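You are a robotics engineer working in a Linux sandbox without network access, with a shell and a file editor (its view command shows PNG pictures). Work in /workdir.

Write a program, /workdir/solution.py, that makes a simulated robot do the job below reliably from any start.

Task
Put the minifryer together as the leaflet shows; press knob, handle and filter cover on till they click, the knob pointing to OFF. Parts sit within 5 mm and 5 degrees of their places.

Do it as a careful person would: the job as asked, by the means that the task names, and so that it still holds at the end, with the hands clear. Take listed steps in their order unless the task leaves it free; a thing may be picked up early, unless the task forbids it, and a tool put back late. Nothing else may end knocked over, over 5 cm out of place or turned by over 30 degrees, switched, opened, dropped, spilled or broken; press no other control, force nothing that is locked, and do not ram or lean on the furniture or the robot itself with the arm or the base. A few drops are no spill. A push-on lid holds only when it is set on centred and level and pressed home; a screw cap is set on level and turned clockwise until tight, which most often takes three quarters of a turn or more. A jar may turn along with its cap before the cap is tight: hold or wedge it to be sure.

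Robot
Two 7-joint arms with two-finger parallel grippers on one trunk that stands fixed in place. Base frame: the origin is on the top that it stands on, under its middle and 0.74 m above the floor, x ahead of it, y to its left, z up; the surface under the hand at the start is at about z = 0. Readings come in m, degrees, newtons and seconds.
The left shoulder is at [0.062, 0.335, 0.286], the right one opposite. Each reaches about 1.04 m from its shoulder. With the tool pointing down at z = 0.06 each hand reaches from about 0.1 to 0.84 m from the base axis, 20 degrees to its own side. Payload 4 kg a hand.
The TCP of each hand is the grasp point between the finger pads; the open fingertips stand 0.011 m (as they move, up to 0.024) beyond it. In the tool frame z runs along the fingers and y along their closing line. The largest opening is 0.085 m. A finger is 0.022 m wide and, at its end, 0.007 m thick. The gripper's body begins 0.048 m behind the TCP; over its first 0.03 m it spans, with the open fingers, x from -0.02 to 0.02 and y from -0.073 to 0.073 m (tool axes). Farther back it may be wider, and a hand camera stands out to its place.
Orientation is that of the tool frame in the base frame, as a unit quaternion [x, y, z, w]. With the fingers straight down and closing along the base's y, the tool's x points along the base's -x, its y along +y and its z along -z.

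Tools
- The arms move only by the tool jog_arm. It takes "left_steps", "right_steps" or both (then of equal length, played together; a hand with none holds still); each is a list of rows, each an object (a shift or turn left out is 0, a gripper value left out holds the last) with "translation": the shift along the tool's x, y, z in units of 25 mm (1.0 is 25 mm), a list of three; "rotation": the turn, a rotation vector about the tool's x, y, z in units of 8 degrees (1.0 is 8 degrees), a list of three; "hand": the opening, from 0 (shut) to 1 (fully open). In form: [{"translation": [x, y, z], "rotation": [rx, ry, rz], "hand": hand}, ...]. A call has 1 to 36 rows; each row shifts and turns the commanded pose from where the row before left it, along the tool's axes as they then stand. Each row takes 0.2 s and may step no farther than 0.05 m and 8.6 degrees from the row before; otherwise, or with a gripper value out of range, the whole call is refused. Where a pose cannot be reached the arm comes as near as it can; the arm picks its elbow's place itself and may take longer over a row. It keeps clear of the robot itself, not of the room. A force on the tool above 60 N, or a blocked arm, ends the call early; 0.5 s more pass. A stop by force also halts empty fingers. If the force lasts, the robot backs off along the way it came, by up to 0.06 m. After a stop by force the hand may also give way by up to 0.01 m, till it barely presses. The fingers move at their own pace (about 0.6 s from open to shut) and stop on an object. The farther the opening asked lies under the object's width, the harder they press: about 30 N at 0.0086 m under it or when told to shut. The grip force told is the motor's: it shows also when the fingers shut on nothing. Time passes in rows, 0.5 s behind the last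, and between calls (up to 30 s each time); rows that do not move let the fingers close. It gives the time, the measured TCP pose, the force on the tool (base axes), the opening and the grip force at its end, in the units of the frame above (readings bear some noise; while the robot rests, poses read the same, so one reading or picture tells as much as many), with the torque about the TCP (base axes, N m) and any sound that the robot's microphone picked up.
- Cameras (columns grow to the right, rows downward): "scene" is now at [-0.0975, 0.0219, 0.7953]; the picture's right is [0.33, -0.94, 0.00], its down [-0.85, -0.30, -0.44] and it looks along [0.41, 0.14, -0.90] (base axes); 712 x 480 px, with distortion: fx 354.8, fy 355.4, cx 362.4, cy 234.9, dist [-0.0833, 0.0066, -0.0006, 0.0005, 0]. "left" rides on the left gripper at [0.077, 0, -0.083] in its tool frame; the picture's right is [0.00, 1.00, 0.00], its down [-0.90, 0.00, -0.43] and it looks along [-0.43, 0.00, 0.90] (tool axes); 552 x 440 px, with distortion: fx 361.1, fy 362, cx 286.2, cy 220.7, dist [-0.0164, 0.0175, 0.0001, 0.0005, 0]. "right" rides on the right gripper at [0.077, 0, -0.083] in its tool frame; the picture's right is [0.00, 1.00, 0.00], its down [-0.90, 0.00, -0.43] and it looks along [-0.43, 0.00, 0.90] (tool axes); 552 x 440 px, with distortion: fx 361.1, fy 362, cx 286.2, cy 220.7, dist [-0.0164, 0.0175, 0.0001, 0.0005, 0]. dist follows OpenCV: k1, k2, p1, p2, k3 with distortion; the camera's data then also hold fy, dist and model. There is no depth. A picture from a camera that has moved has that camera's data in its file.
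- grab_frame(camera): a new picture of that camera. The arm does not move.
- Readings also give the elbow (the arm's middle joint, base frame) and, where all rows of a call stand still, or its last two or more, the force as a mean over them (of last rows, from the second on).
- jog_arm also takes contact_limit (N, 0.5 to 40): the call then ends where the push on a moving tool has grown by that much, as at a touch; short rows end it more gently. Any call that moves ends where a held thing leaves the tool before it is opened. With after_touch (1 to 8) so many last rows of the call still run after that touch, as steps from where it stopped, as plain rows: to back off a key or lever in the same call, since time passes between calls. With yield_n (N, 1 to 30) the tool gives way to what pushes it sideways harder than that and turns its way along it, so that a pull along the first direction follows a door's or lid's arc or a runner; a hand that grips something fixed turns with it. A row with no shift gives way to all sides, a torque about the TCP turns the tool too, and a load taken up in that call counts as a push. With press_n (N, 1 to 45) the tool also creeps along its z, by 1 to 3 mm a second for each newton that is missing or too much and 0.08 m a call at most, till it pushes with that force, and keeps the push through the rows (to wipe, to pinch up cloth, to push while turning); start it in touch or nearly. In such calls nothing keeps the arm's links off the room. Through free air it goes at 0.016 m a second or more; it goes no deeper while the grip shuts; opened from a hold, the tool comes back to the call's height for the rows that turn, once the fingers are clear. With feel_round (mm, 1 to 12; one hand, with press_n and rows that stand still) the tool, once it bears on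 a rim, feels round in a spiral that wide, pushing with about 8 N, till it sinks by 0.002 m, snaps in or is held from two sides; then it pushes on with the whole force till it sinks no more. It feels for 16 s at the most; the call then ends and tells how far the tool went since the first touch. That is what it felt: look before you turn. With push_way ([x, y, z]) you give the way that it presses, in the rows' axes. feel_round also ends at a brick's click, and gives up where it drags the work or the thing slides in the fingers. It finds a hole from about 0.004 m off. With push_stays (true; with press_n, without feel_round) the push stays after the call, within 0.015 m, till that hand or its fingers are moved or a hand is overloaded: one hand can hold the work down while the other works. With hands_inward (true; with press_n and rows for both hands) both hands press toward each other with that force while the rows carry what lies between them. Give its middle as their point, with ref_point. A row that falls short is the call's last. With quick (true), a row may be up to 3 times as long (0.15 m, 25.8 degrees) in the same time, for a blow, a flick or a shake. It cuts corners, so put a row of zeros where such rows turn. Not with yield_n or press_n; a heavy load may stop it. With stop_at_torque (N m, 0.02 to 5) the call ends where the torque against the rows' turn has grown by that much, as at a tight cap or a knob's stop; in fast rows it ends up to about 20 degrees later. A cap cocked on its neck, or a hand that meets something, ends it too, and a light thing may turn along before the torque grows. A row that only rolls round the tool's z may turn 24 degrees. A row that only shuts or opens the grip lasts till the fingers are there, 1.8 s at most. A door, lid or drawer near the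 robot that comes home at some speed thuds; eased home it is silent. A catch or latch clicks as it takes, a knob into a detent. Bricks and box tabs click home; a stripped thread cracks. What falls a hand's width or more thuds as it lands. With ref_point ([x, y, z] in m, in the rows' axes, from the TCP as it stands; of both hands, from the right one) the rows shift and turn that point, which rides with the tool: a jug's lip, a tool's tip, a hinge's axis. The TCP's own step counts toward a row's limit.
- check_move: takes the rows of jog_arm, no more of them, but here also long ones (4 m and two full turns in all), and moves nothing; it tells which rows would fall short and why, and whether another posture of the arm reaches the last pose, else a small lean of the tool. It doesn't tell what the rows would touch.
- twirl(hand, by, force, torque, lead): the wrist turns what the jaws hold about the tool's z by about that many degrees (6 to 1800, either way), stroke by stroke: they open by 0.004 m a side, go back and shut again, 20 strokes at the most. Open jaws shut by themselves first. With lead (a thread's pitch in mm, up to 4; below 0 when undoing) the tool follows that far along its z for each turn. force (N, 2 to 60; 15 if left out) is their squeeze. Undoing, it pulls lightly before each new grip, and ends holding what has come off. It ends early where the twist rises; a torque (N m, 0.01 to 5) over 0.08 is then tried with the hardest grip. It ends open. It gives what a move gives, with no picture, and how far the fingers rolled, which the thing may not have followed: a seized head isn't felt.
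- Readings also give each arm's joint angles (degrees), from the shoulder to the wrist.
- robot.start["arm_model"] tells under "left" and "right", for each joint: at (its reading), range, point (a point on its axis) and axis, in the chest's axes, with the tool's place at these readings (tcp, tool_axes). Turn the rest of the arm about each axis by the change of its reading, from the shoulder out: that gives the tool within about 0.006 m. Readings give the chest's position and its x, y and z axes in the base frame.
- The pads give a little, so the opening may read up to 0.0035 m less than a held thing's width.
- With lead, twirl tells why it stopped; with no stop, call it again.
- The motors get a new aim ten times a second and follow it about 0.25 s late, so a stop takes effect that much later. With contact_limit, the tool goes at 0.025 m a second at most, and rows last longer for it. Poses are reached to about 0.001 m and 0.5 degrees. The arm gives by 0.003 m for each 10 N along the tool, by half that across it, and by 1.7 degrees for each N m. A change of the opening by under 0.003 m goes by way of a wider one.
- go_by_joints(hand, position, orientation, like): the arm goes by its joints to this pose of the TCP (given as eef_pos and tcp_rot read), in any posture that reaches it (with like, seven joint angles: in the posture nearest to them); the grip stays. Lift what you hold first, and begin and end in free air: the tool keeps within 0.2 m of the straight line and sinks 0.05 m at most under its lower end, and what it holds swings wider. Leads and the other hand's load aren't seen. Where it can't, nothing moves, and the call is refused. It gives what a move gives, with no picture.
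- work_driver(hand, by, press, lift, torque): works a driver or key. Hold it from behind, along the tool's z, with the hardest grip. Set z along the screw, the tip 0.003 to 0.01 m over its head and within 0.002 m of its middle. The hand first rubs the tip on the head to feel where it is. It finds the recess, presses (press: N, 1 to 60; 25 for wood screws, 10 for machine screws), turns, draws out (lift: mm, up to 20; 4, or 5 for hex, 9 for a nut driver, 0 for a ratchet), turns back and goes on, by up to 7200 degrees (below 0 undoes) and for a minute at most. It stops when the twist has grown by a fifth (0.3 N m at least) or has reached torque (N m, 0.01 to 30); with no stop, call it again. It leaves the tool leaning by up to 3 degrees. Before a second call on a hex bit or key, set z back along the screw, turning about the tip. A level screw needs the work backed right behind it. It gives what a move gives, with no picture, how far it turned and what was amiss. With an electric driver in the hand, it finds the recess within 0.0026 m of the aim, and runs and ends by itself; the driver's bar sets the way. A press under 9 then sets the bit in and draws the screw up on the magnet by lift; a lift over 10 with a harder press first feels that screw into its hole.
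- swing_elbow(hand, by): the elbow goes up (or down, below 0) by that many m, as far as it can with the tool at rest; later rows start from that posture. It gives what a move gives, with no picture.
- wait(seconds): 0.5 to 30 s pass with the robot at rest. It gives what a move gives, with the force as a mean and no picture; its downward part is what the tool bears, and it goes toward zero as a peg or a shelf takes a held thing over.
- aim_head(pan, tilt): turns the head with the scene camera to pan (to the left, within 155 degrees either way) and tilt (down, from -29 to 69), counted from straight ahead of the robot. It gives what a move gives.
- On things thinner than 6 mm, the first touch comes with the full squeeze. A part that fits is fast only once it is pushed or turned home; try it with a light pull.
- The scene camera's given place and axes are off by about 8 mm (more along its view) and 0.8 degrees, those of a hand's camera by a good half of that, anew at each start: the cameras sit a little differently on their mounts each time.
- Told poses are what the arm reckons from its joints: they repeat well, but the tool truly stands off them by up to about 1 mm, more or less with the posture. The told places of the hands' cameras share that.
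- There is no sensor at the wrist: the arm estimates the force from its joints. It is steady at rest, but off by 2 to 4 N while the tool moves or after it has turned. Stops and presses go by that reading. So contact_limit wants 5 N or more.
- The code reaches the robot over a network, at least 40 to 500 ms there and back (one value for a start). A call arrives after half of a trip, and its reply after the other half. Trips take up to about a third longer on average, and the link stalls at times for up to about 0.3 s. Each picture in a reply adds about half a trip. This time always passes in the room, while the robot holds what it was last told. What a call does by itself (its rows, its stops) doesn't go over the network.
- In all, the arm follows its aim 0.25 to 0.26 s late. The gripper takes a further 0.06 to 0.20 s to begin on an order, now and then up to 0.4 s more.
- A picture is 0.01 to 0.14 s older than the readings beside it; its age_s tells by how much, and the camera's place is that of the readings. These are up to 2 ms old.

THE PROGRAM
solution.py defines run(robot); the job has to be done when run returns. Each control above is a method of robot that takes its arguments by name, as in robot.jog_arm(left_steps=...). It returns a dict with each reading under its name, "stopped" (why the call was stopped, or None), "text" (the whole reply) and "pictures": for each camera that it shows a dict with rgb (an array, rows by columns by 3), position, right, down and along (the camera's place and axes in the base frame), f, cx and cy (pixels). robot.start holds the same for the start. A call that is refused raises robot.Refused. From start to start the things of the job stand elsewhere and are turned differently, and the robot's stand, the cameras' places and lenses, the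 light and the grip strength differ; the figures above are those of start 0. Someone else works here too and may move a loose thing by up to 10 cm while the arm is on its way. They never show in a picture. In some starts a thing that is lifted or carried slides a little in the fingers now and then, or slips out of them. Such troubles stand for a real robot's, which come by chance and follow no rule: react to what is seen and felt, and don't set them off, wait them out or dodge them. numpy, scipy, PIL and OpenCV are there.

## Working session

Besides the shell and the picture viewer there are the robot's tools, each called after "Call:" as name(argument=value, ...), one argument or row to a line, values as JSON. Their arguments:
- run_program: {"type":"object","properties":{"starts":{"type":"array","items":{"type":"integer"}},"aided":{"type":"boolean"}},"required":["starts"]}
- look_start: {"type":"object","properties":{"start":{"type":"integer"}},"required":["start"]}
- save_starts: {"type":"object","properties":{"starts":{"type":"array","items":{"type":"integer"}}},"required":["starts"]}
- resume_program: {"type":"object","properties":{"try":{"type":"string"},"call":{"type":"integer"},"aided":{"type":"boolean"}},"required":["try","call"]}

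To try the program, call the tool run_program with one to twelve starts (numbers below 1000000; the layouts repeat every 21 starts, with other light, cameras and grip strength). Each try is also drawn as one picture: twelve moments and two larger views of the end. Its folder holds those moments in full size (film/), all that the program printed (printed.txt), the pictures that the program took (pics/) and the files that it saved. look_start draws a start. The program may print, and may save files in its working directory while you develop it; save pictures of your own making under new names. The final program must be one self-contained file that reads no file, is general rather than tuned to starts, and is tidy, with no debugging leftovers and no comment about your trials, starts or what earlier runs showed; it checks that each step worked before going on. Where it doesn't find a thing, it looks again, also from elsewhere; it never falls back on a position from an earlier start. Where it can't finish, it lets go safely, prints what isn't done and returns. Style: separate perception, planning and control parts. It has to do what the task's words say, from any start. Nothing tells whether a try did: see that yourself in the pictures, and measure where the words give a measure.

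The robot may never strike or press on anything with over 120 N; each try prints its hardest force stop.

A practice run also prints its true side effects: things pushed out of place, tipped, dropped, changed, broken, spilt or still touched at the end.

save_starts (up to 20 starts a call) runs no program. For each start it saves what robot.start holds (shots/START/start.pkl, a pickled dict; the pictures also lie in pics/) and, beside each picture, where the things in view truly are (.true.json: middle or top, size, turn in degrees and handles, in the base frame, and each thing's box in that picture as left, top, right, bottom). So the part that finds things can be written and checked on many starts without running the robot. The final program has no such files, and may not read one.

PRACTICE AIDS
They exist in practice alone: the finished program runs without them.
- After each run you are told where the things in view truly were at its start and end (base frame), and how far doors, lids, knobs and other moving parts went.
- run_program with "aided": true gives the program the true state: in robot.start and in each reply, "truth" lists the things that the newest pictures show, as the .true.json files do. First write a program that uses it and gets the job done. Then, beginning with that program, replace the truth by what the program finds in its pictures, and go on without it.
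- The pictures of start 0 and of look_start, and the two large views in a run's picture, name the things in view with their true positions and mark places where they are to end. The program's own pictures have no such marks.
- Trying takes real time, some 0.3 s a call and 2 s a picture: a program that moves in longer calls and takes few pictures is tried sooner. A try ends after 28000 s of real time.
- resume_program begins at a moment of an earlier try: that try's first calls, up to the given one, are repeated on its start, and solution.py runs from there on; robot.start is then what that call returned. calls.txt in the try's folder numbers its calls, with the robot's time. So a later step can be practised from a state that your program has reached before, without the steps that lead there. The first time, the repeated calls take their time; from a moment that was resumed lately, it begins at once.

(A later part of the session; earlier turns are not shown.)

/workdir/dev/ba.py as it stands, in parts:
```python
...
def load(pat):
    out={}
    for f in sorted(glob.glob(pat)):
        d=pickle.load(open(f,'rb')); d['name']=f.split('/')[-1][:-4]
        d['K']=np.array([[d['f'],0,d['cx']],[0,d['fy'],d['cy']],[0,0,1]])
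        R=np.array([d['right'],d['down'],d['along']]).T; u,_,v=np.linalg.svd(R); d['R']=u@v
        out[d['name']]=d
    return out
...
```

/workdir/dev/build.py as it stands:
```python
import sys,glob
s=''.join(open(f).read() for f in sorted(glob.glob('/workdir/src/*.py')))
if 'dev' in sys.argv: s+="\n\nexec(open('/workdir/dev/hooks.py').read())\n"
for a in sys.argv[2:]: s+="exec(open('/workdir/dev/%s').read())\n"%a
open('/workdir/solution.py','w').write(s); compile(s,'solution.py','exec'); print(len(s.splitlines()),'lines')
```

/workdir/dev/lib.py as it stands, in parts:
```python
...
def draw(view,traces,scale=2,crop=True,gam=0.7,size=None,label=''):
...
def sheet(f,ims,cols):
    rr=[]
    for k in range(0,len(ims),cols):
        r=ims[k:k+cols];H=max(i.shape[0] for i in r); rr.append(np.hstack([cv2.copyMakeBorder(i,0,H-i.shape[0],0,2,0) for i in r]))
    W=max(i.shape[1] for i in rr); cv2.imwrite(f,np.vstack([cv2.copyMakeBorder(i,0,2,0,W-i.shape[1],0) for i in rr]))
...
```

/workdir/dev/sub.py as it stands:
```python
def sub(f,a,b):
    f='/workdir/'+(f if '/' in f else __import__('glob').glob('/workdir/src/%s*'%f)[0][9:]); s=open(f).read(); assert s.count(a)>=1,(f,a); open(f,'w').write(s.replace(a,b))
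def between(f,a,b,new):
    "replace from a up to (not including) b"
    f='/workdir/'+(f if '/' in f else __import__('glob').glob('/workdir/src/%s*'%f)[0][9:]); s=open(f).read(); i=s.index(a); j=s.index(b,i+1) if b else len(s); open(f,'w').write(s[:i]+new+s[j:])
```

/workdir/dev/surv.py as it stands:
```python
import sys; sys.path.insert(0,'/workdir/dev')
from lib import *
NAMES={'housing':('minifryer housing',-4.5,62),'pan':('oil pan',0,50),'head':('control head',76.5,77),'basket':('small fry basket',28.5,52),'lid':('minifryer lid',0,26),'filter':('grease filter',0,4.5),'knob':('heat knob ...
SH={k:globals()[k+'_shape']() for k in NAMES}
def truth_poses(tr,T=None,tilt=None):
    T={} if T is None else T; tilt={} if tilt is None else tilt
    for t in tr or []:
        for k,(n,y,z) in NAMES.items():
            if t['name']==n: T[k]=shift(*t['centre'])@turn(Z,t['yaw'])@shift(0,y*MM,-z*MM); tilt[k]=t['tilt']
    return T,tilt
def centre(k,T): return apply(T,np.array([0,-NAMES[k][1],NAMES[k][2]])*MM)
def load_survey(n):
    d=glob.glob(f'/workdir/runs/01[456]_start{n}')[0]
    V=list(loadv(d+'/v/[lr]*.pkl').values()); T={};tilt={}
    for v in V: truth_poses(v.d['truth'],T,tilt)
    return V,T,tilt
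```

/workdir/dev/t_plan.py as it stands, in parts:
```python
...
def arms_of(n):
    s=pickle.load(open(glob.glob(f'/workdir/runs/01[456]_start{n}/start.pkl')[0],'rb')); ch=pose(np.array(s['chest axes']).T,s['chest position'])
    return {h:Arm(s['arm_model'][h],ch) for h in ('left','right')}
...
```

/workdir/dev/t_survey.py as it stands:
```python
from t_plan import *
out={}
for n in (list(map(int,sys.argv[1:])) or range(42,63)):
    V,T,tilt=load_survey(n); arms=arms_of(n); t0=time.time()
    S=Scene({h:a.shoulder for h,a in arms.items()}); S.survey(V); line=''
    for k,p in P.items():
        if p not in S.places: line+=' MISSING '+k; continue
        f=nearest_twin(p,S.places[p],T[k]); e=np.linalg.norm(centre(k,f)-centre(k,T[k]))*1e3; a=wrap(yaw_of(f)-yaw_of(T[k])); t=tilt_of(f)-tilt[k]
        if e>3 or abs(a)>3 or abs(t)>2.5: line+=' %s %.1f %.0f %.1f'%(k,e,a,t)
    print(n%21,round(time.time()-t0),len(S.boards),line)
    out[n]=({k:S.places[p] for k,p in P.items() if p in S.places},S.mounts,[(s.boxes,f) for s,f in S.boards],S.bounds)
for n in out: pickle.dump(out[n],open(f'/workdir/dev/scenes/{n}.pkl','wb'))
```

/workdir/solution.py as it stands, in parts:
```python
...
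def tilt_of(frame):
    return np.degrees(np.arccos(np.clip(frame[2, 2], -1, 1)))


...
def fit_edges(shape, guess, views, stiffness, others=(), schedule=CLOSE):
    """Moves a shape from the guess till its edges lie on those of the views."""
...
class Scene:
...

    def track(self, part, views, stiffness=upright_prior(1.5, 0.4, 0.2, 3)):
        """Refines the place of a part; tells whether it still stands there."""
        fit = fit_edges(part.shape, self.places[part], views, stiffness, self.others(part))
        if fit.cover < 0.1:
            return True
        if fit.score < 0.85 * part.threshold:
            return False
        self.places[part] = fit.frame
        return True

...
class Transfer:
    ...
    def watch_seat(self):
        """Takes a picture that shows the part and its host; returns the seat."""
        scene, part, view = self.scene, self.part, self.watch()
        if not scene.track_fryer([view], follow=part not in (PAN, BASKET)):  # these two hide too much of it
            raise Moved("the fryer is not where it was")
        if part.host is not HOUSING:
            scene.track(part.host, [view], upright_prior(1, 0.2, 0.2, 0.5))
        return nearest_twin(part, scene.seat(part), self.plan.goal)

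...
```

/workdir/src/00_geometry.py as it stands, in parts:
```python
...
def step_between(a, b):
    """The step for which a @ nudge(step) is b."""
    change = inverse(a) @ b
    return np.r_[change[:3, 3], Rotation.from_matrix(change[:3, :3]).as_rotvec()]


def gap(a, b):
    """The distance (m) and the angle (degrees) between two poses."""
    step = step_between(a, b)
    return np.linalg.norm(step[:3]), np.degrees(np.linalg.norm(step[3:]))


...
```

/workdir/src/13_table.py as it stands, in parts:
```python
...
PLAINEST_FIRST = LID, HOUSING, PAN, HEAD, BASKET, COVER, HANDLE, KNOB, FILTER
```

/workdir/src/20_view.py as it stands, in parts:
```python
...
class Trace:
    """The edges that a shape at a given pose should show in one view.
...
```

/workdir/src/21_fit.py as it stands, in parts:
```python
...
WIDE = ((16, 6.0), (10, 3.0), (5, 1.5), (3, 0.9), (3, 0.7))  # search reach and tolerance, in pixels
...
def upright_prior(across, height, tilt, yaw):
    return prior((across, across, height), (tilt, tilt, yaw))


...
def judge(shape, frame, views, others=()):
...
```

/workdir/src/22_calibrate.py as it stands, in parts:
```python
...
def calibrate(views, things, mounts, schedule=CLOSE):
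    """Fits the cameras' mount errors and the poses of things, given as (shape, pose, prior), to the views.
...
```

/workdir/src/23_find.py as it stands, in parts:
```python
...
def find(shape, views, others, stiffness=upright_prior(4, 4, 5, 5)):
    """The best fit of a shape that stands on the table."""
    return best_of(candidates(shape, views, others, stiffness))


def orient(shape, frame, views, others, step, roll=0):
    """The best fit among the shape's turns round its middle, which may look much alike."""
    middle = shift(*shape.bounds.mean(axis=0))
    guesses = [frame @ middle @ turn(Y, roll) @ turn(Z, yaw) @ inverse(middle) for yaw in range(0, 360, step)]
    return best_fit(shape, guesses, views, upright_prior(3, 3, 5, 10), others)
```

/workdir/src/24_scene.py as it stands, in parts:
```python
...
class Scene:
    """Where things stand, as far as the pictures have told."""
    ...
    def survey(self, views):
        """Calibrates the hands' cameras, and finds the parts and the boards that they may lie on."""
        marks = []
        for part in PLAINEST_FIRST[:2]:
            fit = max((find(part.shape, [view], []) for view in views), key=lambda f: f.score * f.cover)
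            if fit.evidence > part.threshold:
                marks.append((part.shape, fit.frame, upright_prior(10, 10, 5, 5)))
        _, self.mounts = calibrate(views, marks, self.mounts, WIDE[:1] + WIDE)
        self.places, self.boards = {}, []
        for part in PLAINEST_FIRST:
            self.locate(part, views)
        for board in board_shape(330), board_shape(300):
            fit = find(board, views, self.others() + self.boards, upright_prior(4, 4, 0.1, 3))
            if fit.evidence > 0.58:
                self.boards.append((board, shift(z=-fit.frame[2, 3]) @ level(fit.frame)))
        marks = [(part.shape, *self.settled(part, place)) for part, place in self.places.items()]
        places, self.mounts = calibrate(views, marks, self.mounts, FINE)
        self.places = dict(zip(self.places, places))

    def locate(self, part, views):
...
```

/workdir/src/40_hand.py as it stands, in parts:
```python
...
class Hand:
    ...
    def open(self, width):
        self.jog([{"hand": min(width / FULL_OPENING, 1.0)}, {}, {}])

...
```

```bash
cd /workdir/dev && cat > tmp.py <<'E'
from t_plan import *
n=52
V,T,tilt=load_survey(n); arms=arms_of(n)
S=Scene({h:a.shoulder for h,a in arms.items()})
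def pm(M): print({k:(v[:3]*1e3).round(1).tolist()+np.degrees(v[3:]).round(2).tolist() for k,v in M.items()})
d=pickle.load(open('survey_fit.pkl','rb'))[n]; print([type(x) for x in d]); 
try: pm(d[1])
except Exception as e: print(e)
marks=[]
for part,k in zip(PLAINEST_FIRST[:2],('lid','housing')):
    fits=[find(part.shape,[v],[]) for v in V]
    print(k,[ '%.2f/%.1f e%.0f'%(f.score,f.cover,gap(f.frame,T[k])[0]*1e3) for f in fits])
    fit=max(fits,key=lambda f:f.score*f.cover); marks.append((part.shape,fit.frame,upright_prior(10,10,5,5)))
F,M=calibrate(V,marks,S.mounts,WIDE[:1]+WIDE); pm(M)
for (s,_,_),f,k in zip(marks,F,('lid','housing')): print(k,step_between(T[k],f).round(4),['%.2f/%.1f'%(j.score,j.cover) for j in [judge(s,f,[v]) for v in V]])
sheet('/tmp/s.png',[draw(v,[Trace(v,s,f) for (s,_,_),f in zip(marks,F)],.6,crop=False) for v in V[:5]],5)
E
python tmp.py
```

```text
[<class 'dict'>, <class 'dict'>]
{'left': [-0.8, -4.3, -2.5, 0.3, -0.23, 0.1], 'right': [-0.8, -3.7, -7.6, -0.76, 0.46, 0.12]}
lid ['0.10/1.0 e844', '0.30/1.0 e650', '0.59/0.9 e10', '0.23/1.0 e631', '0.13/0.9 e948', '0.94/1.0 e8', '0.90/0.6 e8', '0.30/1.0 e668', '0.90/1.0 e9', '0.90/1.0 e7']
housing ['0.14/0.9 e515', '0.30/0.8 e377', '0.75/0.9 e7', '0.33/1.0 e373', '0.14/1.0 e536', '0.26/1.0 e631', '0.58/1.0 e17', '0.70/1.0 e6', '0.69/1.0 e8', '0.25/1.0 e597']
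{'left': [-2.9, -2.2, -1.7, 0.57, 0.4, 0.63], 'right': [-1.3, -4.0, -7.2, -0.78, 0.49, 0.23]}
lid [ 0.0003  0.0005 -0.0007 -0.0005 -0.0005 -0.0015] ['0.00/0.0', '0.00/0.0', '0.57/0.9', '0.00/0.0', '0.00/0.0', '0.94/1.0', '0.92/0.6', '0.00/0.0', '0.90/1.0', '0.89/1.0']
housing [-0.0006  0.0014 -0.      0.0065  0.004   0.0066] ['0.00/0.0', '0.55/0.4', '0.74/1.0', '0.50/0.1', '0.00/0.0', '0.43/0.0', '0.81/1.0', '0.70/1.0', '0.70/1.0', '0.68/0.3']
```

View /tmp/s.png

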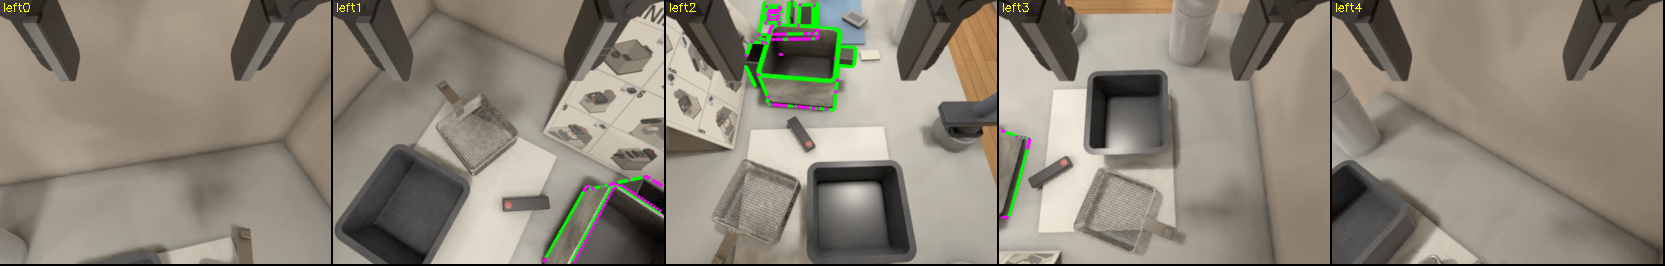

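```bash
cd /workdir/dev && cat > tmp.py <<'E'
from sub import *
between('24','''        marks = []
        for part in PLAINEST_FIRST[:2]''','''        for part in PLAINEST_FIRST:
            self.locate''','''        self.places, self.boards = {}, []
        for part in PLAINEST_FIRST[:3]:
            others = self.others()
            fits = [orient(part.shape, find(part.shape, [view], others).frame, [view], others, 90) for view in views]
            fit = max(fits, key=lambda fit: fit.score * fit.cover)
            if fit.evidence > part.threshold:
                self.places[part] = fit.frame
        marks = [(part.shape, place, upright_prior(10, 10, 5, 5)) for part, place in self.places.items()]
        _, self.mounts = calibrate(views, marks, self.mounts, WIDE[:1] + WIDE)
        self.places = {}
''')
sub('dev/t_survey.py',"print(n%21,","M=pickle.load(open('survey_fit.pkl','rb'))[n][1]; line+=' dM %.1f'%max(np.abs(M[h]-S.mounts[h])[:3].max()*1e3 for h in M)\n    print(n%21,")
E
python tmp.py; (timeout 570 python t_survey.py $(seq 42 52) > /tmp/a.txt 2>&1 & timeout 570 python t_survey.py $(seq 53 62) > /tmp/b.txt 2>&1; wait); cat /tmp/a.txt /tmp/b.txt | tr '\n' ';'
```

```text
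0 40 2  dM 0.4;1 39 2  dM 1.1;2 44 2  dM 0.7;3 41 2  dM 0.5;4 38 2  dM 0.9;5 36 2  basket 1.3 -0 2.6 dM 1.8;6 38 2  dM 0.9;7 39 2  dM 0.1;8 34 2  filter 0.6 -0 3.8 dM 0.5;9 34 2  pan 3.3 -0 0.1 dM 1.0;10 36 2  dM 0.7;11 40 2  dM 1.8;12 42 2  knob 0.4 4 0.0 dM 1.3;13 44 2  dM 0.2;14 42 2  dM 1.1;15 32 2  dM 1.5;16 36 2  dM 0.7;17 35 2  handle 0.9 -0 3.6 dM 0.6;18 38 2  dM 0.9;19 37 2  dM 1.3;20 37 2  filter 3.9 1 -0.9 cover 3.6 -0 0.0 dM 0.3;
```

```bash
cd /workdir/dev && cat > tmp.py <<'E'
from sub import *
between('24','    def track(self','''        if fit.cover < 0.1:''','''    def track(self, part, views, across=1.5, yaw=3):
        """Refines the place of a part, which may be off by so many mm and degrees; tells whether it still stands there."""
        place = self.places[part]
        stiffness = upright_prior(across, across / 4, 0.2 + tilt_of(place) / 4, yaw)
        fit = fit_edges(part.shape, place, views, stiffness, self.others(part))
''')
sub('42','scene.track(part.host, [view], upright_prior(1, 0.2, 0.2, 0.5))','scene.track(part.host, [view], across=1, yaw=0.5)')
E
python tmp.py; cd ..; python dev/build.py; cat > dev/unused.py <<'E'
import ast,re,collections
s=open('/workdir/solution.py').read(); t=ast.parse(s); names=collections.Counter()
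for n in ast.walk(t):
    if isinstance(n,ast.Name) and isinstance(n.ctx,ast.Load): names[n.id]+=1
    if isinstance(n,ast.Attribute) and isinstance(n.ctx,ast.Load): names[n.attr]+=1
import builtins
defs=set(dir(builtins))
for n in ast.walk(t):
    d=[n.name] if isinstance(n,(ast.FunctionDef,ast.ClassDef,ast.ExceptHandler)) else [n.id] if isinstance(n,ast.Name) and isinstance(n.ctx,ast.Store) else [n.attr] if isinstance(n,ast.Attribute) and isinstance(n.ctx,ast.Store) else [a.asname or a.name for a in n.names] if isinstance(n,(ast.Import,ast.ImportFrom)) else [n.arg] if isinstance(n,ast.arg) else []
    defs|=set(d)
    for k in d:
        if k and not names[k] and k not in('_','__init__'): print('unused',k,n.lineno)
for f in ast.walk(t):
    if isinstance(f,ast.FunctionDef):
        L={n.id for n in ast.walk(f) if isinstance(n,ast.Name) and isinstance(n.ctx,ast.Load)}
        S={n.id for n in ast.walk(f) if isinstance(n,ast.Name) and isinstance(n.ctx,ast.Store)}|{a.arg for a in f.args.args}
        if S-L-{'_','self'}: print('local',f.name,S-L-{'_','self'})
import symtable
g={x.get_name() for x in symtable.symtable(s,'s','exec').get_symbols() if x.is_assigned() or x.is_imported()}|set(dir(builtins))
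def walk(tb):
    for x in tb.get_symbols():
        if x.is_global() and x.is_referenced() and x.get_name() not in g: print('UNDEFINED',tb.get_name(),x.get_name())
    for c in tb.get_children(): walk(c)
walk(symtable.symtable(s,'s','exec'))
print('long lines',sum(len(l)>120 for l in s.split('\n')),max(map(len,s.split('\n'))))
E
python dev/unused.py
```

```text
2152 lines
long lines 8 129
```

Call:
run_program(
  starts=[99,101],
)

```text
start 99: the program ran to its end; ended at 941 s after 466 calls; force stops 0; side effects: none; picture: runs/031_start99/film.png
truly, at the start (base frame, m): minifryer housing middle [0.319, 0.224, 0.062], turned 75.0 degrees; oil pan middle [0.274, 0.579, 0.058], turned -93.0 degrees; control head middle [0.348, -0.263, 0.085], turned 3.0 degrees; small fry basket middle [0.434, 0.483, 0.06], turned 177.0 degrees; minifryer lid middle [0.519, -0.097, 0.031], turned -90.0 degrees; grease filter middle [0.482, 0.053, 0.013], turned 130.0 degrees; heat knob middle [0.131, -0.254, 0.011], turned 26.0 degrees; basket handle middle [0.259, 0.415, 0.017], turned -110.0 degrees; filter cover middle [0.242, -0.095, 0.015], turned 145.0 degrees; minifryer leaflet middle [0.645, 0.234, 0.133], turned -90.0 degrees; blue prep board middle [0.365, -0.071, 0.004], turned -90.0 degrees
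truly, at the end (base frame, m): minifryer housing middle [0.319, 0.224, 0.062], turned 75.0 degrees; oil pan middle [0.323, 0.222, 0.071], turned -105.0 degrees; control head middle [0.287, 0.233, 0.105], turned 75.0 degrees; small fry basket middle [0.357, 0.215, 0.086], turned 75.0 degrees; minifryer lid middle [0.323, 0.223, 0.14], turned 75.0 degrees; heat knob middle [0.215, 0.252, 0.187], turned 76.0 degrees; basket handle middle [0.469, 0.185, 0.136], turned 75.0 degrees; filter cover middle [0.273, 0.236, 0.147], turned 75.0 degrees
Trying again: the knob is not where it was
Trying again: the right arm was stopped: stopped in row 17 (right hand): the held thing left the tool; the commanded pose is now the measured one

start 101: the program ran to its end; ended at 1170 s after 533 calls; force stops 0; side effects: none; picture: runs/031_start101/film.png
truly, at the start (base frame, m): minifryer housing middle [0.35, 0.234, 0.062], turned -90.0 degrees; oil pan middle [0.222, 0.558, 0.058], turned 167.0 degrees; control head middle [0.385, -0.258, 0.084], turned -75.0 degrees; small fry basket middle [0.407, 0.49, 0.06], turned 180.0 degrees; minifryer lid middle [0.376, -0.004, 0.034], turned -89.0 degrees; grease filter middle [0.147, 0.16, 0.005], turned -122.0 degrees; heat knob middle [0.138, 0.029, 0.019], turned 118.0 degrees; basket handle middle [0.253, 0.389, 0.017], turned 168.0 degrees; filter cover middle [0.218, 0.02, 0.015], turned -19.0 degrees; minifryer leaflet middle [0.597, 0.226, 0.133], turned -90.0 degrees; blue prep board middle [0.308, -0.075, 0.004], turned -89.0 degrees; white prep board middle [0.312, 0.522, 0.004], turned -90.0 degrees
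truly, at the end (base frame, m): minifryer housing middle [0.35, 0.233, 0.062], turned -90.0 degrees; oil pan middle [0.345, 0.234, 0.071], turned 90.0 degrees; control head middle [0.384, 0.233, 0.105], turned -90.0 degrees; small fry basket middle [0.313, 0.234, 0.087], turned -90.0 degrees; minifryer lid middle [0.345, 0.234, 0.14], turned -90.0 degrees; heat knob middle [0.46, 0.233, 0.186], turned -90.0 degrees; basket handle middle [0.197, 0.235, 0.136], turned -90.0 degrees; filter cover middle [0.397, 0.235, 0.147], turned 90.0 degrees
Trying again: the left arm was stopped: stopped in row 19 (left hand): the held thing left the tool; the commanded pose is now the measured one
Trying again: the left arm was stopped: stopped in row 15 (left hand): the held thing left the tool; the commanded pose is now the measured one
Trying again: the right arm was stopped: stopped in row 13 (right hand): the held thing left the tool; the commanded pose is now the measured one
```

```bash
cd /workdir && cp solution.py dev/solution_031.py; ls runs/031_start99; cat runs/031_start99/printed.txt | cut -c1-200
```

```text
calls.txt
film
film.png
pics
printed.txt
solution.py
Trying again: the knob is not where it was
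Trying again: the right arm was stopped: stopped in row 17 (right hand): the held thing left the tool; the commanded pose is now the measured one
```

View /workdir/runs/031_start101/film.png

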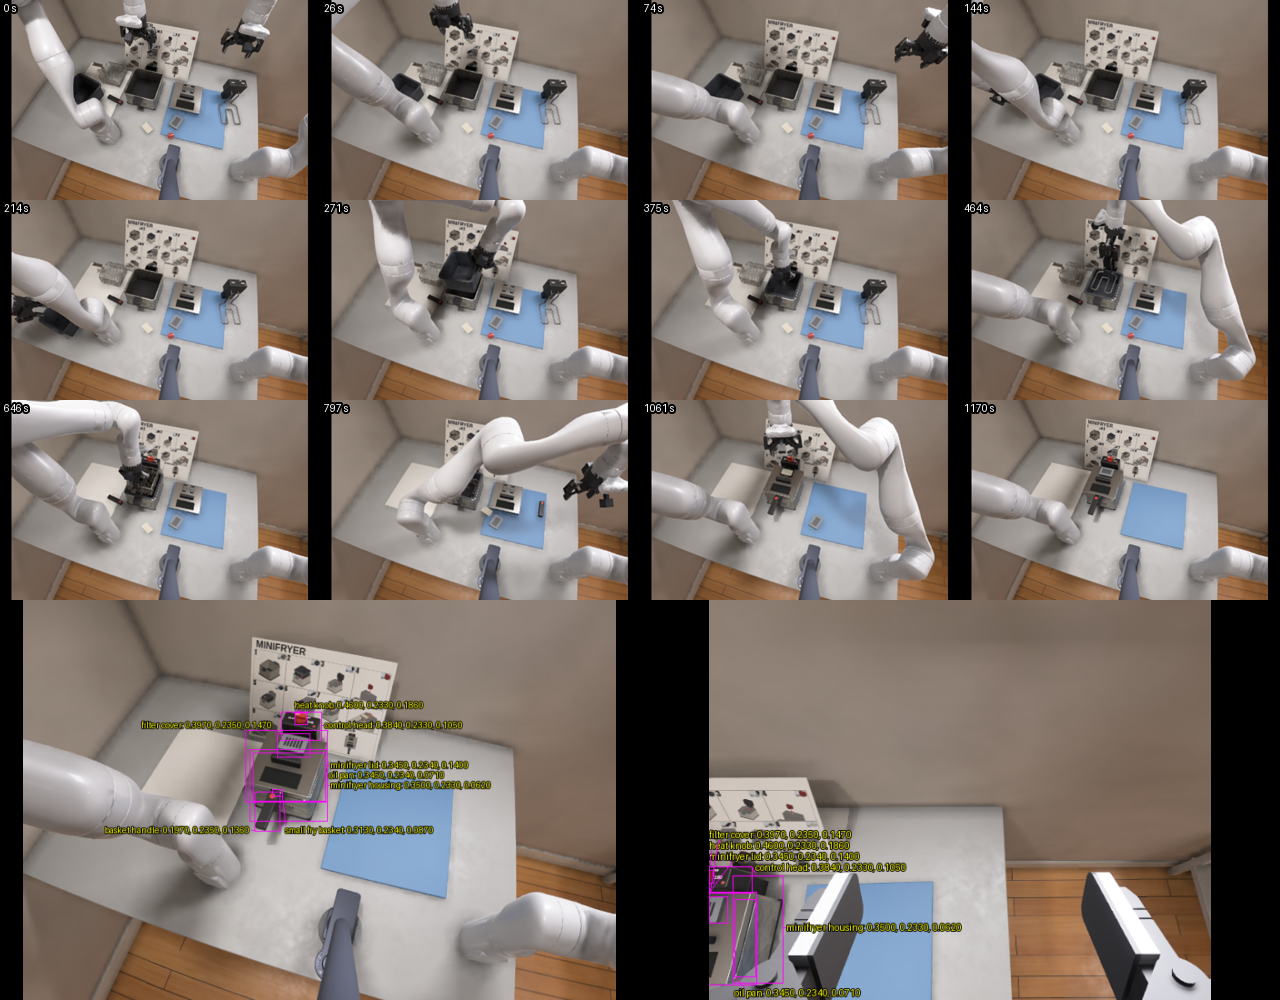

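```bash
cd /workdir && python dev/build.py dev; df -h /workdir | tail -1
```

```text
2155 lines
/dev/vda        252G  8.8G   73G  11% /
```

Call:
run_program(
  starts=[100,102,103,104,105,106,108,109,110,111,112,115],
  aided=true,
)

```text
start 100: the program ran to its end; ended at 776 s after 399 calls; force stops 0; side effects: none; picture: runs/032_start100/film.png
truly, at the start (base frame, m): minifryer housing middle [0.383, 0.24, 0.062], turned -85.0 degrees; oil pan middle [0.189, 0.62, 0.058], turned -69.0 degrees; control head middle [0.534, -0.312, 0.082], turned -5.0 degrees; small fry basket middle [0.429, 0.508, 0.06], turned 178.0 degrees; minifryer lid middle [0.277, -0.01, 0.034], turned -177.0 degrees; grease filter middle [0.246, -0.139, 0.013], turned -2.0 degrees; heat knob middle [0.416, -0.18, 0.019], turned 44.0 degrees; basket handle middle [0.133, 0.187, 0.009], turned 145.0 degrees; filter cover middle [0.298, -0.329, 0.007], turned 158.0 degrees; minifryer leaflet middle [0.648, 0.229, 0.133], turned -91.0 degrees; blue prep board middle [0.365, -0.071, 0.004], turned -90.0 degrees
truly, at the end (base frame, m): minifryer housing middle [0.384, 0.239, 0.062], turned -85.0 degrees; oil pan middle [0.38, 0.239, 0.071], turned -85.0 degrees; control head middle [0.417, 0.242, 0.105], turned -85.0 degrees; small fry basket middle [0.346, 0.235, 0.086], turned -86.0 degrees; minifryer lid middle [0.379, 0.237, 0.14], turned -85.0 degrees; heat knob middle [0.491, 0.248, 0.187], turned -85.0 degrees; basket handle middle [0.231, 0.227, 0.136], turned -86.0 degrees; filter cover middle [0.432, 0.241, 0.148], turned 95.0 degrees

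start 102: the program ran to its end; ended at 833 s after 436 calls; force stops 0; side effects: none; picture: runs/032_start102/film.png
truly, at the start (base frame, m): minifryer housing middle [0.4, 0.207, 0.062], turned -91.0 degrees; oil pan middle [0.194, 0.624, 0.058], turned -172.0 degrees; control head middle [0.548, -0.221, 0.085], turned 95.0 degrees; small fry basket middle [0.438, 0.499, 0.06], turned -176.0 degrees; minifryer lid middle [0.421, -0.015, 0.034], turned -88.0 degrees; grease filter middle [0.32, -0.223, 0.013], turned -133.0 degrees; heat knob middle [0.21, 0.161, 0.011], turned -83.0 degrees; basket handle middle [0.155, 0.234, 0.009], turned 120.0 degrees; filter cover middle [0.184, -0.213, 0.014], turned -112.0 degrees; blue prep board middle [0.354, -0.087, 0.004], turned -88.0 degrees; minifryer leaflet middle [0.645, 0.234, 0.133], turned -90.0 degrees
truly, at the end (base frame, m): minifryer housing middle [0.4, 0.207, 0.062], turned -91.0 degrees; oil pan middle [0.394, 0.206, 0.071], turned -90.0 degrees; control head middle [0.433, 0.206, 0.105], turned -91.0 degrees; small fry basket middle [0.363, 0.206, 0.086], turned -91.0 degrees; minifryer lid middle [0.393, 0.207, 0.141], turned -90.0 degrees; heat knob middle [0.507, 0.205, 0.187], turned -91.0 degrees; basket handle middle [0.247, 0.209, 0.136], turned -92.0 degrees; filter cover middle [0.445, 0.206, 0.147], turned -90.0 degrees
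Trying again: the filter cover is not where it was

start 103: the program ran to its end; ended at 743 s after 417 calls; force stops 0; side effects: none; picture: runs/032_start103/film.png
truly, at the start (base frame, m): minifryer housing middle [0.381, 0.236, 0.062], turned -88.0 degrees; oil pan middle [0.226, 0.493, 0.058], turned -34.0 degrees; control head middle [0.389, -0.324, 0.077], turned 50.0 degrees; small fry basket middle [0.421, 0.488, 0.06], turned 168.0 degrees; minifryer lid middle [0.336, -0.066, 0.034], turned -85.0 degrees; grease filter middle [0.166, 0.095, 0.009], turned -158.0 degrees; heat knob middle [0.281, 0.066, 0.019], turned -101.0 degrees; basket handle middle [0.164, 0.263, 0.009], turned -172.0 degrees; filter cover middle [0.167, -0.033, 0.011], turned -1.0 degrees; minifryer leaflet middle [0.645, 0.234, 0.133], turned -90.0 degrees; blue prep board middle [0.365, -0.071, 0.004], turned -90.0 degrees; white prep board middle [0.334, 0.538, 0.004], turned -102.0 degrees
truly, at the end (base frame, m): minifryer housing middle [0.381, 0.236, 0.062], turned -88.0 degrees; oil pan middle [0.377, 0.237, 0.071], turned 93.0 degrees; control head middle [0.414, 0.236, 0.105], turned -87.0 degrees; small fry basket middle [0.341, 0.236, 0.087], turned -87.0 degrees; minifryer lid middle [0.377, 0.235, 0.14], turned -87.0 degrees; heat knob middle [0.489, 0.24, 0.187], turned -87.0 degrees; basket handle middle [0.225, 0.23, 0.136], turned -87.0 degrees; filter cover middle [0.429, 0.238, 0.147], turned 92.0 degrees

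start 104: the program ran to its end; ended at 981 s after 536 calls; force stops 0; side effects: none; picture: runs/032_start104/film.png
truly, at the start (base frame, m): minifryer housing middle [0.246, 0.142, 0.062], turned -92.0 degrees; oil pan middle [0.276, 0.484, 0.058], turned -88.0 degrees; control head middle [0.518, -0.373, 0.082], turned 2.0 degrees; small fry basket middle [0.444, 0.404, 0.06], turned -178.0 degrees; minifryer lid middle [0.435, -0.101, 0.034], turned -90.0 degrees; grease filter middle [0.176, -0.221, 0.01], turned 153.0 degrees; heat knob middle [0.273, -0.038, 0.019], turned -126.0 degrees; basket handle middle [0.269, 0.341, 0.017], turned -39.0 degrees; filter cover middle [0.314, -0.408, 0.007], turned -101.0 degrees; blue prep board middle [0.365, -0.171, 0.004], turned -90.0 degrees; minifryer leaflet middle [0.647, 0.12, 0.133], turned -89.0 degrees
truly, at the end (base frame, m): minifryer housing middle [0.246, 0.142, 0.062], turned -92.0 degrees; oil pan middle [0.241, 0.141, 0.071], turned -92.0 degrees; control head middle [0.279, 0.14, 0.105], turned -92.0 degrees; small fry basket middle [0.207, 0.142, 0.086], turned -93.0 degrees; minifryer lid middle [0.24, 0.141, 0.141], turned -92.0 degrees; grease filter middle [0.293, 0.139, 0.145], turned 88.0 degrees; heat knob middle [0.354, 0.138, 0.187], turned -92.0 degrees; basket handle middle [0.091, 0.147, 0.136], turned -92.0 degrees; filter cover middle [0.292, 0.14, 0.147], turned -92.0 degrees
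Trying again: the left arm was stopped: stopped in row 10 (left hand): the held thing left the tool; the commanded pose is now the measured one
Trying again: the left arm was stopped: stopped in row 19 (left hand): the held thing left the tool; the commanded pose is now the measured one
Trying again: the lid is not where it was
Trying again: the left arm was stopped: stopped in row 10 (left hand): the held thing left the tool; the commanded pose is now the measured one

start 105: the program ran to its end; ended at 1024 s after 495 calls; force stops 0; side effects: none; picture: runs/032_start105/film.png
truly, at the start (base frame, m): minifryer housing middle [0.4, 0.184, 0.062], turned -90.0 degrees; oil pan middle [0.184, 0.585, 0.058], turned 7.0 degrees; control head middle [0.561, -0.297, 0.084], turned 98.0 degrees; small fry basket middle [0.439, 0.491, 0.06], turned -175.0 degrees; minifryer lid middle [0.435, -0.051, 0.034], turned -90.0 degrees; grease filter middle [0.178, 0.018, 0.01], turned 14.0 degrees; heat knob middle [0.131, -0.146, 0.011], turned 107.0 degrees; basket handle middle [0.22, 0.214, 0.009], turned 25.0 degrees; filter cover middle [0.251, -0.292, 0.013], turned -171.0 degrees; minifryer leaflet middle [0.65, 0.193, 0.133], turned -89.0 degrees; blue prep board middle [0.365, -0.121, 0.004], turned -90.0 degrees
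truly, at the end (base frame, m): minifryer housing middle [0.4, 0.184, 0.062], turned -90.0 degrees; oil pan middle [0.396, 0.183, 0.071], turned -90.0 degrees; control head middle [0.434, 0.184, 0.105], turned -90.0 degrees; small fry basket middle [0.363, 0.184, 0.086], turned -90.0 degrees; minifryer lid middle [0.397, 0.184, 0.14], turned -90.0 degrees; heat knob middle [0.508, 0.184, 0.187], turned -90.0 degrees; basket handle middle [0.248, 0.184, 0.136], turned -90.0 degrees; filter cover middle [0.449, 0.185, 0.147], turned -89.0 degrees
Trying again: the left arm was stopped: stopped in row 19 (left hand): the held thing left the tool; the commanded pose is now the measured one
Trying again: the filter is not where it was

start 106: the program ran to its end; ended at 898 s after 444 calls; force stops 0; side effects: none; picture: runs/032_start106/film.png
truly, at the start (base frame, m): minifryer housing middle [0.362, 0.025, 0.062], turned -92.0 degrees; oil pan middle [0.23, 0.364, 0.058], turned 89.0 degrees; control head middle [0.188, -0.482, 0.082], turned -78.0 degrees; small fry basket middle [0.432, 0.309, 0.06], turned -172.0 degrees; minifryer lid middle [0.404, -0.191, 0.034], turned -86.0 degrees; grease filter middle [0.149, -0.207, 0.01], turned 148.0 degrees; heat knob middle [0.481, -0.507, 0.011], turned -12.0 degrees; basket handle middle [0.252, 0.19, 0.017], turned 114.0 degrees; filter cover middle [0.254, -0.223, 0.015], turned 133.0 degrees; minifryer leaflet middle [0.647, 0.028, 0.133], turned -91.0 degrees; blue prep board middle [0.34, -0.266, 0.004], turned -86.0 degrees
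truly, at the end (base frame, m): minifryer housing middle [0.362, 0.025, 0.062], turned -92.0 degrees; oil pan middle [0.358, 0.024, 0.071], turned 88.0 degrees; control head middle [0.396, 0.024, 0.105], turned -93.0 degrees; small fry basket middle [0.325, 0.025, 0.087], turned -93.0 degrees; minifryer lid middle [0.357, 0.024, 0.14], turned -93.0 degrees; heat knob middle [0.471, 0.02, 0.187], turned -92.0 degrees; basket handle middle [0.209, 0.032, 0.136], turned -93.0 degrees; filter cover middle [0.409, 0.021, 0.147], turned 87.0 degrees
Trying again: the filter cover is not where it was

start 108: the program ran to its end; ended at 767 s after 413 calls; force stops 0; side effects: none; picture: runs/032_start108/film.png
truly, at the start (base frame, m): minifryer housing middle [0.4, 0.234, 0.062], turned -90.0 degrees; oil pan middle [0.184, 0.552, 0.057], turned -146.0 degrees; control head middle [0.438, -0.285, 0.086], turned 143.0 degrees; small fry basket middle [0.46, 0.493, 0.06], turned -180.0 degrees; minifryer lid middle [0.424, -0.052, 0.034], turned -93.0 degrees; grease filter middle [0.241, -0.062, 0.013], turned 107.0 degrees; heat knob middle [0.264, -0.147, 0.019], turned -88.0 degrees; basket handle middle [0.187, 0.384, 0.016], turned 118.0 degrees; filter cover middle [0.179, 0.129, 0.007], turned 142.0 degrees; minifryer leaflet middle [0.649, 0.207, 0.133], turned -90.0 degrees; blue prep board middle [0.35, -0.118, 0.004], turned -93.0 degrees
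truly, at the end (base frame, m): minifryer housing middle [0.4, 0.234, 0.062], turned -90.0 degrees; oil pan middle [0.396, 0.235, 0.071], turned -90.0 degrees; control head middle [0.433, 0.234, 0.105], turned -90.0 degrees; small fry basket middle [0.363, 0.235, 0.086], turned -89.0 degrees; minifryer lid middle [0.396, 0.234, 0.14], turned -90.0 degrees; grease filter middle [0.449, 0.233, 0.145], turned -90.0 degrees; heat knob middle [0.508, 0.235, 0.187], turned -90.0 degrees; basket handle middle [0.247, 0.234, 0.136], turned -90.0 degrees; filter cover middle [0.448, 0.234, 0.147], turned 90.0 degrees

start 109: the program ran to its end; ended at 699 s after 399 calls; force stops 0; side effects: none; picture: runs/032_start109/film.png
truly, at the start (base frame, m): minifryer housing middle [0.195, 0.13, 0.062], turned 86.0 degrees; oil pan middle [0.2, 0.507, 0.058], turned 97.0 degrees; control head middle [0.461, -0.311, 0.085], turned -78.0 degrees; small fry basket middle [0.385, 0.37, 0.06], turned -177.0 degrees; minifryer lid middle [0.435, -0.101, 0.034], turned -90.0 degrees; grease filter middle [0.191, -0.218, 0.011], turned 98.0 degrees; heat knob middle [0.266, -0.245, 0.019], turned 160.0 degrees; basket handle middle [0.394, 0.141, 0.009], turned 178.0 degrees; filter cover middle [0.232, -0.071, 0.015], turned -36.0 degrees; blue prep board middle [0.365, -0.171, 0.004], turned -90.0 degrees; minifryer leaflet middle [0.648, 0.125, 0.133], turned -89.0 degrees
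truly, at the end (base frame, m): minifryer housing middle [0.195, 0.13, 0.062], turned 86.0 degrees; control head middle [0.16, 0.133, 0.106], turned 86.0 degrees; small fry basket middle [0.234, 0.126, 0.087], turned 86.0 degrees; minifryer lid middle [0.199, 0.128, 0.14], turned 86.0 degrees; heat knob middle [0.085, 0.139, 0.186], turned 86.0 degrees; basket handle middle [0.349, 0.118, 0.136], turned 86.0 degrees; filter cover middle [0.147, 0.132, 0.147], turned 86.0 degrees

start 110: the program ran to its end; ended at 863 s after 459 calls; force stops 0; side effects: none; picture: runs/032_start110/film.png
truly, at the start (base frame, m): minifryer housing middle [0.311, 0.213, 0.062], turned -94.0 degrees; oil pan middle [0.203, 0.561, 0.058], turned 78.0 degrees; control head middle [0.498, -0.24, 0.085], turned -32.0 degrees; small fry basket middle [0.453, 0.575, 0.06], turned 50.0 degrees; minifryer lid middle [0.435, -0.001, 0.034], turned -90.0 degrees; grease filter middle [0.215, 0.03, 0.013], turned 34.0 degrees; heat knob middle [0.17, -0.3, 0.011], turned 152.0 degrees; basket handle middle [0.187, 0.419, 0.016], turned 109.0 degrees; filter cover middle [0.163, -0.182, 0.011], turned 161.0 degrees; minifryer leaflet middle [0.645, 0.234, 0.133], turned -90.0 degrees; blue prep board middle [0.365, -0.071, 0.004], turned -90.0 degrees
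truly, at the end (base frame, m): minifryer housing middle [0.311, 0.213, 0.062], turned -94.0 degrees; oil pan middle [0.306, 0.214, 0.071], turned 86.0 degrees; control head middle [0.344, 0.211, 0.105], turned -94.0 degrees; small fry basket middle [0.273, 0.215, 0.086], turned -94.0 degrees; minifryer lid middle [0.307, 0.215, 0.14], turned -94.0 degrees; heat knob middle [0.418, 0.206, 0.187], turned -94.0 degrees; basket handle middle [0.158, 0.223, 0.136], turned -94.0 degrees; filter cover middle [0.358, 0.211, 0.147], turned -94.0 degrees

start 111: the program ran to its end; ended at 779 s after 389 calls; force stops 0; side effects: none; picture: runs/032_start111/film.png
truly, at the start (base frame, m): minifryer housing middle [0.39, 0.231, 0.062], turned -96.0 degrees; oil pan middle [0.262, 0.681, 0.058], turned 96.0 degrees; control head middle [0.61, -0.216, 0.082], turned 101.0 degrees; small fry basket middle [0.437, 0.49, 0.06], turned 173.0 degrees; minifryer lid middle [0.435, -0.001, 0.034], turned -90.0 degrees; grease filter middle [0.112, 0.043, 0.005], turned -66.0 degrees; heat knob middle [0.31, -0.019, 0.019], turned -25.0 degrees; basket handle middle [0.226, 0.466, 0.017], turned -173.0 degrees; filter cover middle [0.319, -0.189, 0.015], turned 149.0 degrees; minifryer leaflet middle [0.653, 0.218, 0.133], turned -90.0 degrees; blue prep board middle [0.365, -0.071, 0.004], turned -90.0 degrees; white prep board middle [0.347, 0.533, 0.004], turned -97.0 degrees
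truly, at the end (base frame, m): minifryer housing middle [0.39, 0.231, 0.062], turned -96.0 degrees; oil pan middle [0.386, 0.23, 0.071], turned 84.0 degrees; control head middle [0.423, 0.228, 0.105], turned -96.0 degrees; small fry basket middle [0.352, 0.234, 0.086], turned -96.0 degrees; minifryer lid middle [0.387, 0.231, 0.14], turned -96.0 degrees; heat knob middle [0.498, 0.22, 0.187], turned -96.0 degrees; basket handle middle [0.237, 0.247, 0.136], turned -96.0 degrees; filter cover middle [0.439, 0.225, 0.147], turned -96.0 degrees

start 112: the program ran to its end; ended at 938 s after 476 calls; force stops 0; side effects: none; picture: runs/032_start112/film.png
truly, at the start (base frame, m): minifryer housing middle [0.392, 0.118, 0.062], turned -95.0 degrees; oil pan middle [0.239, 0.54, 0.058], turned 109.0 degrees; control head middle [0.489, -0.317, 0.085], turned 12.0 degrees; small fry basket middle [0.447, 0.386, 0.06], turned -176.0 degrees; minifryer lid middle [0.435, -0.101, 0.034], turned -90.0 degrees; grease filter middle [0.29, -0.041, 0.013], turned 164.0 degrees; heat knob middle [0.355, -0.331, 0.019], turned 97.0 degrees; basket handle middle [0.202, 0.34, 0.017], turned 168.0 degrees; filter cover middle [0.159, 0.043, 0.007], turned 163.0 degrees; blue prep board middle [0.365, -0.171, 0.004], turned -90.0 degrees; minifryer leaflet middle [0.65, 0.145, 0.133], turned -90.0 degrees
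truly, at the end (base frame, m): minifryer housing middle [0.392, 0.118, 0.062], turned -95.0 degrees; oil pan middle [0.388, 0.117, 0.071], turned 85.0 degrees; control head middle [0.425, 0.114, 0.105], turned -95.0 degrees; small fry basket middle [0.353, 0.12, 0.087], turned -95.0 degrees; minifryer lid middle [0.387, 0.117, 0.14], turned -95.0 degrees; heat knob middle [0.5, 0.108, 0.187], turned -95.0 degrees; basket handle middle [0.238, 0.131, 0.136], turned -95.0 degrees; filter cover middle [0.438, 0.113, 0.147], turned -95.0 degrees

start 115: the program ran to its end; ended at 913 s after 394 calls; force stops 0; side effects: none; picture: runs/032_start115/film.png
truly, at the start (base frame, m): minifryer housing middle [0.385, -0.164, 0.062], turned -97.0 degrees; oil pan middle [0.27, 0.191, 0.058], turned -89.0 degrees; control head middle [0.406, -0.569, 0.085], turned 86.0 degrees; small fry basket middle [0.469, 0.195, 0.06], turned 159.0 degrees; minifryer lid middle [0.435, -0.401, 0.034], turned -90.0 degrees; grease filter middle [0.186, -0.259, 0.005], turned -177.0 degrees; heat knob middle [0.117, -0.667, 0.011], turned 107.0 degrees; basket handle middle [0.384, 0.008, 0.017], turned 33.0 degrees; filter cover middle [0.222, -0.409, 0.015], turned 138.0 degrees; minifryer leaflet middle [0.645, -0.166, 0.133], turned -90.0 degrees; blue prep board middle [0.365, -0.471, 0.004], turned -90.0 degrees; white prep board middle [0.341, 0.137, 0.004], turned -89.0 degrees
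truly, at the end (base frame, m): minifryer housing middle [0.385, -0.164, 0.062], turned -97.0 degrees; oil pan middle [0.381, -0.163, 0.071], turned 83.0 degrees; control head middle [0.418, -0.168, 0.105], turned -97.0 degrees; small fry basket middle [0.348, -0.16, 0.086], turned -97.0 degrees; minifryer lid middle [0.381, -0.162, 0.14], turned -97.0 degrees; grease filter middle [0.433, -0.167, 0.145], turned -96.0 degrees; heat knob middle [0.492, -0.176, 0.187], turned -98.0 degrees; basket handle middle [0.233, -0.147, 0.136], turned -96.0 degrees; filter cover middle [0.433, -0.168, 0.147], turned -97.0 degrees
```

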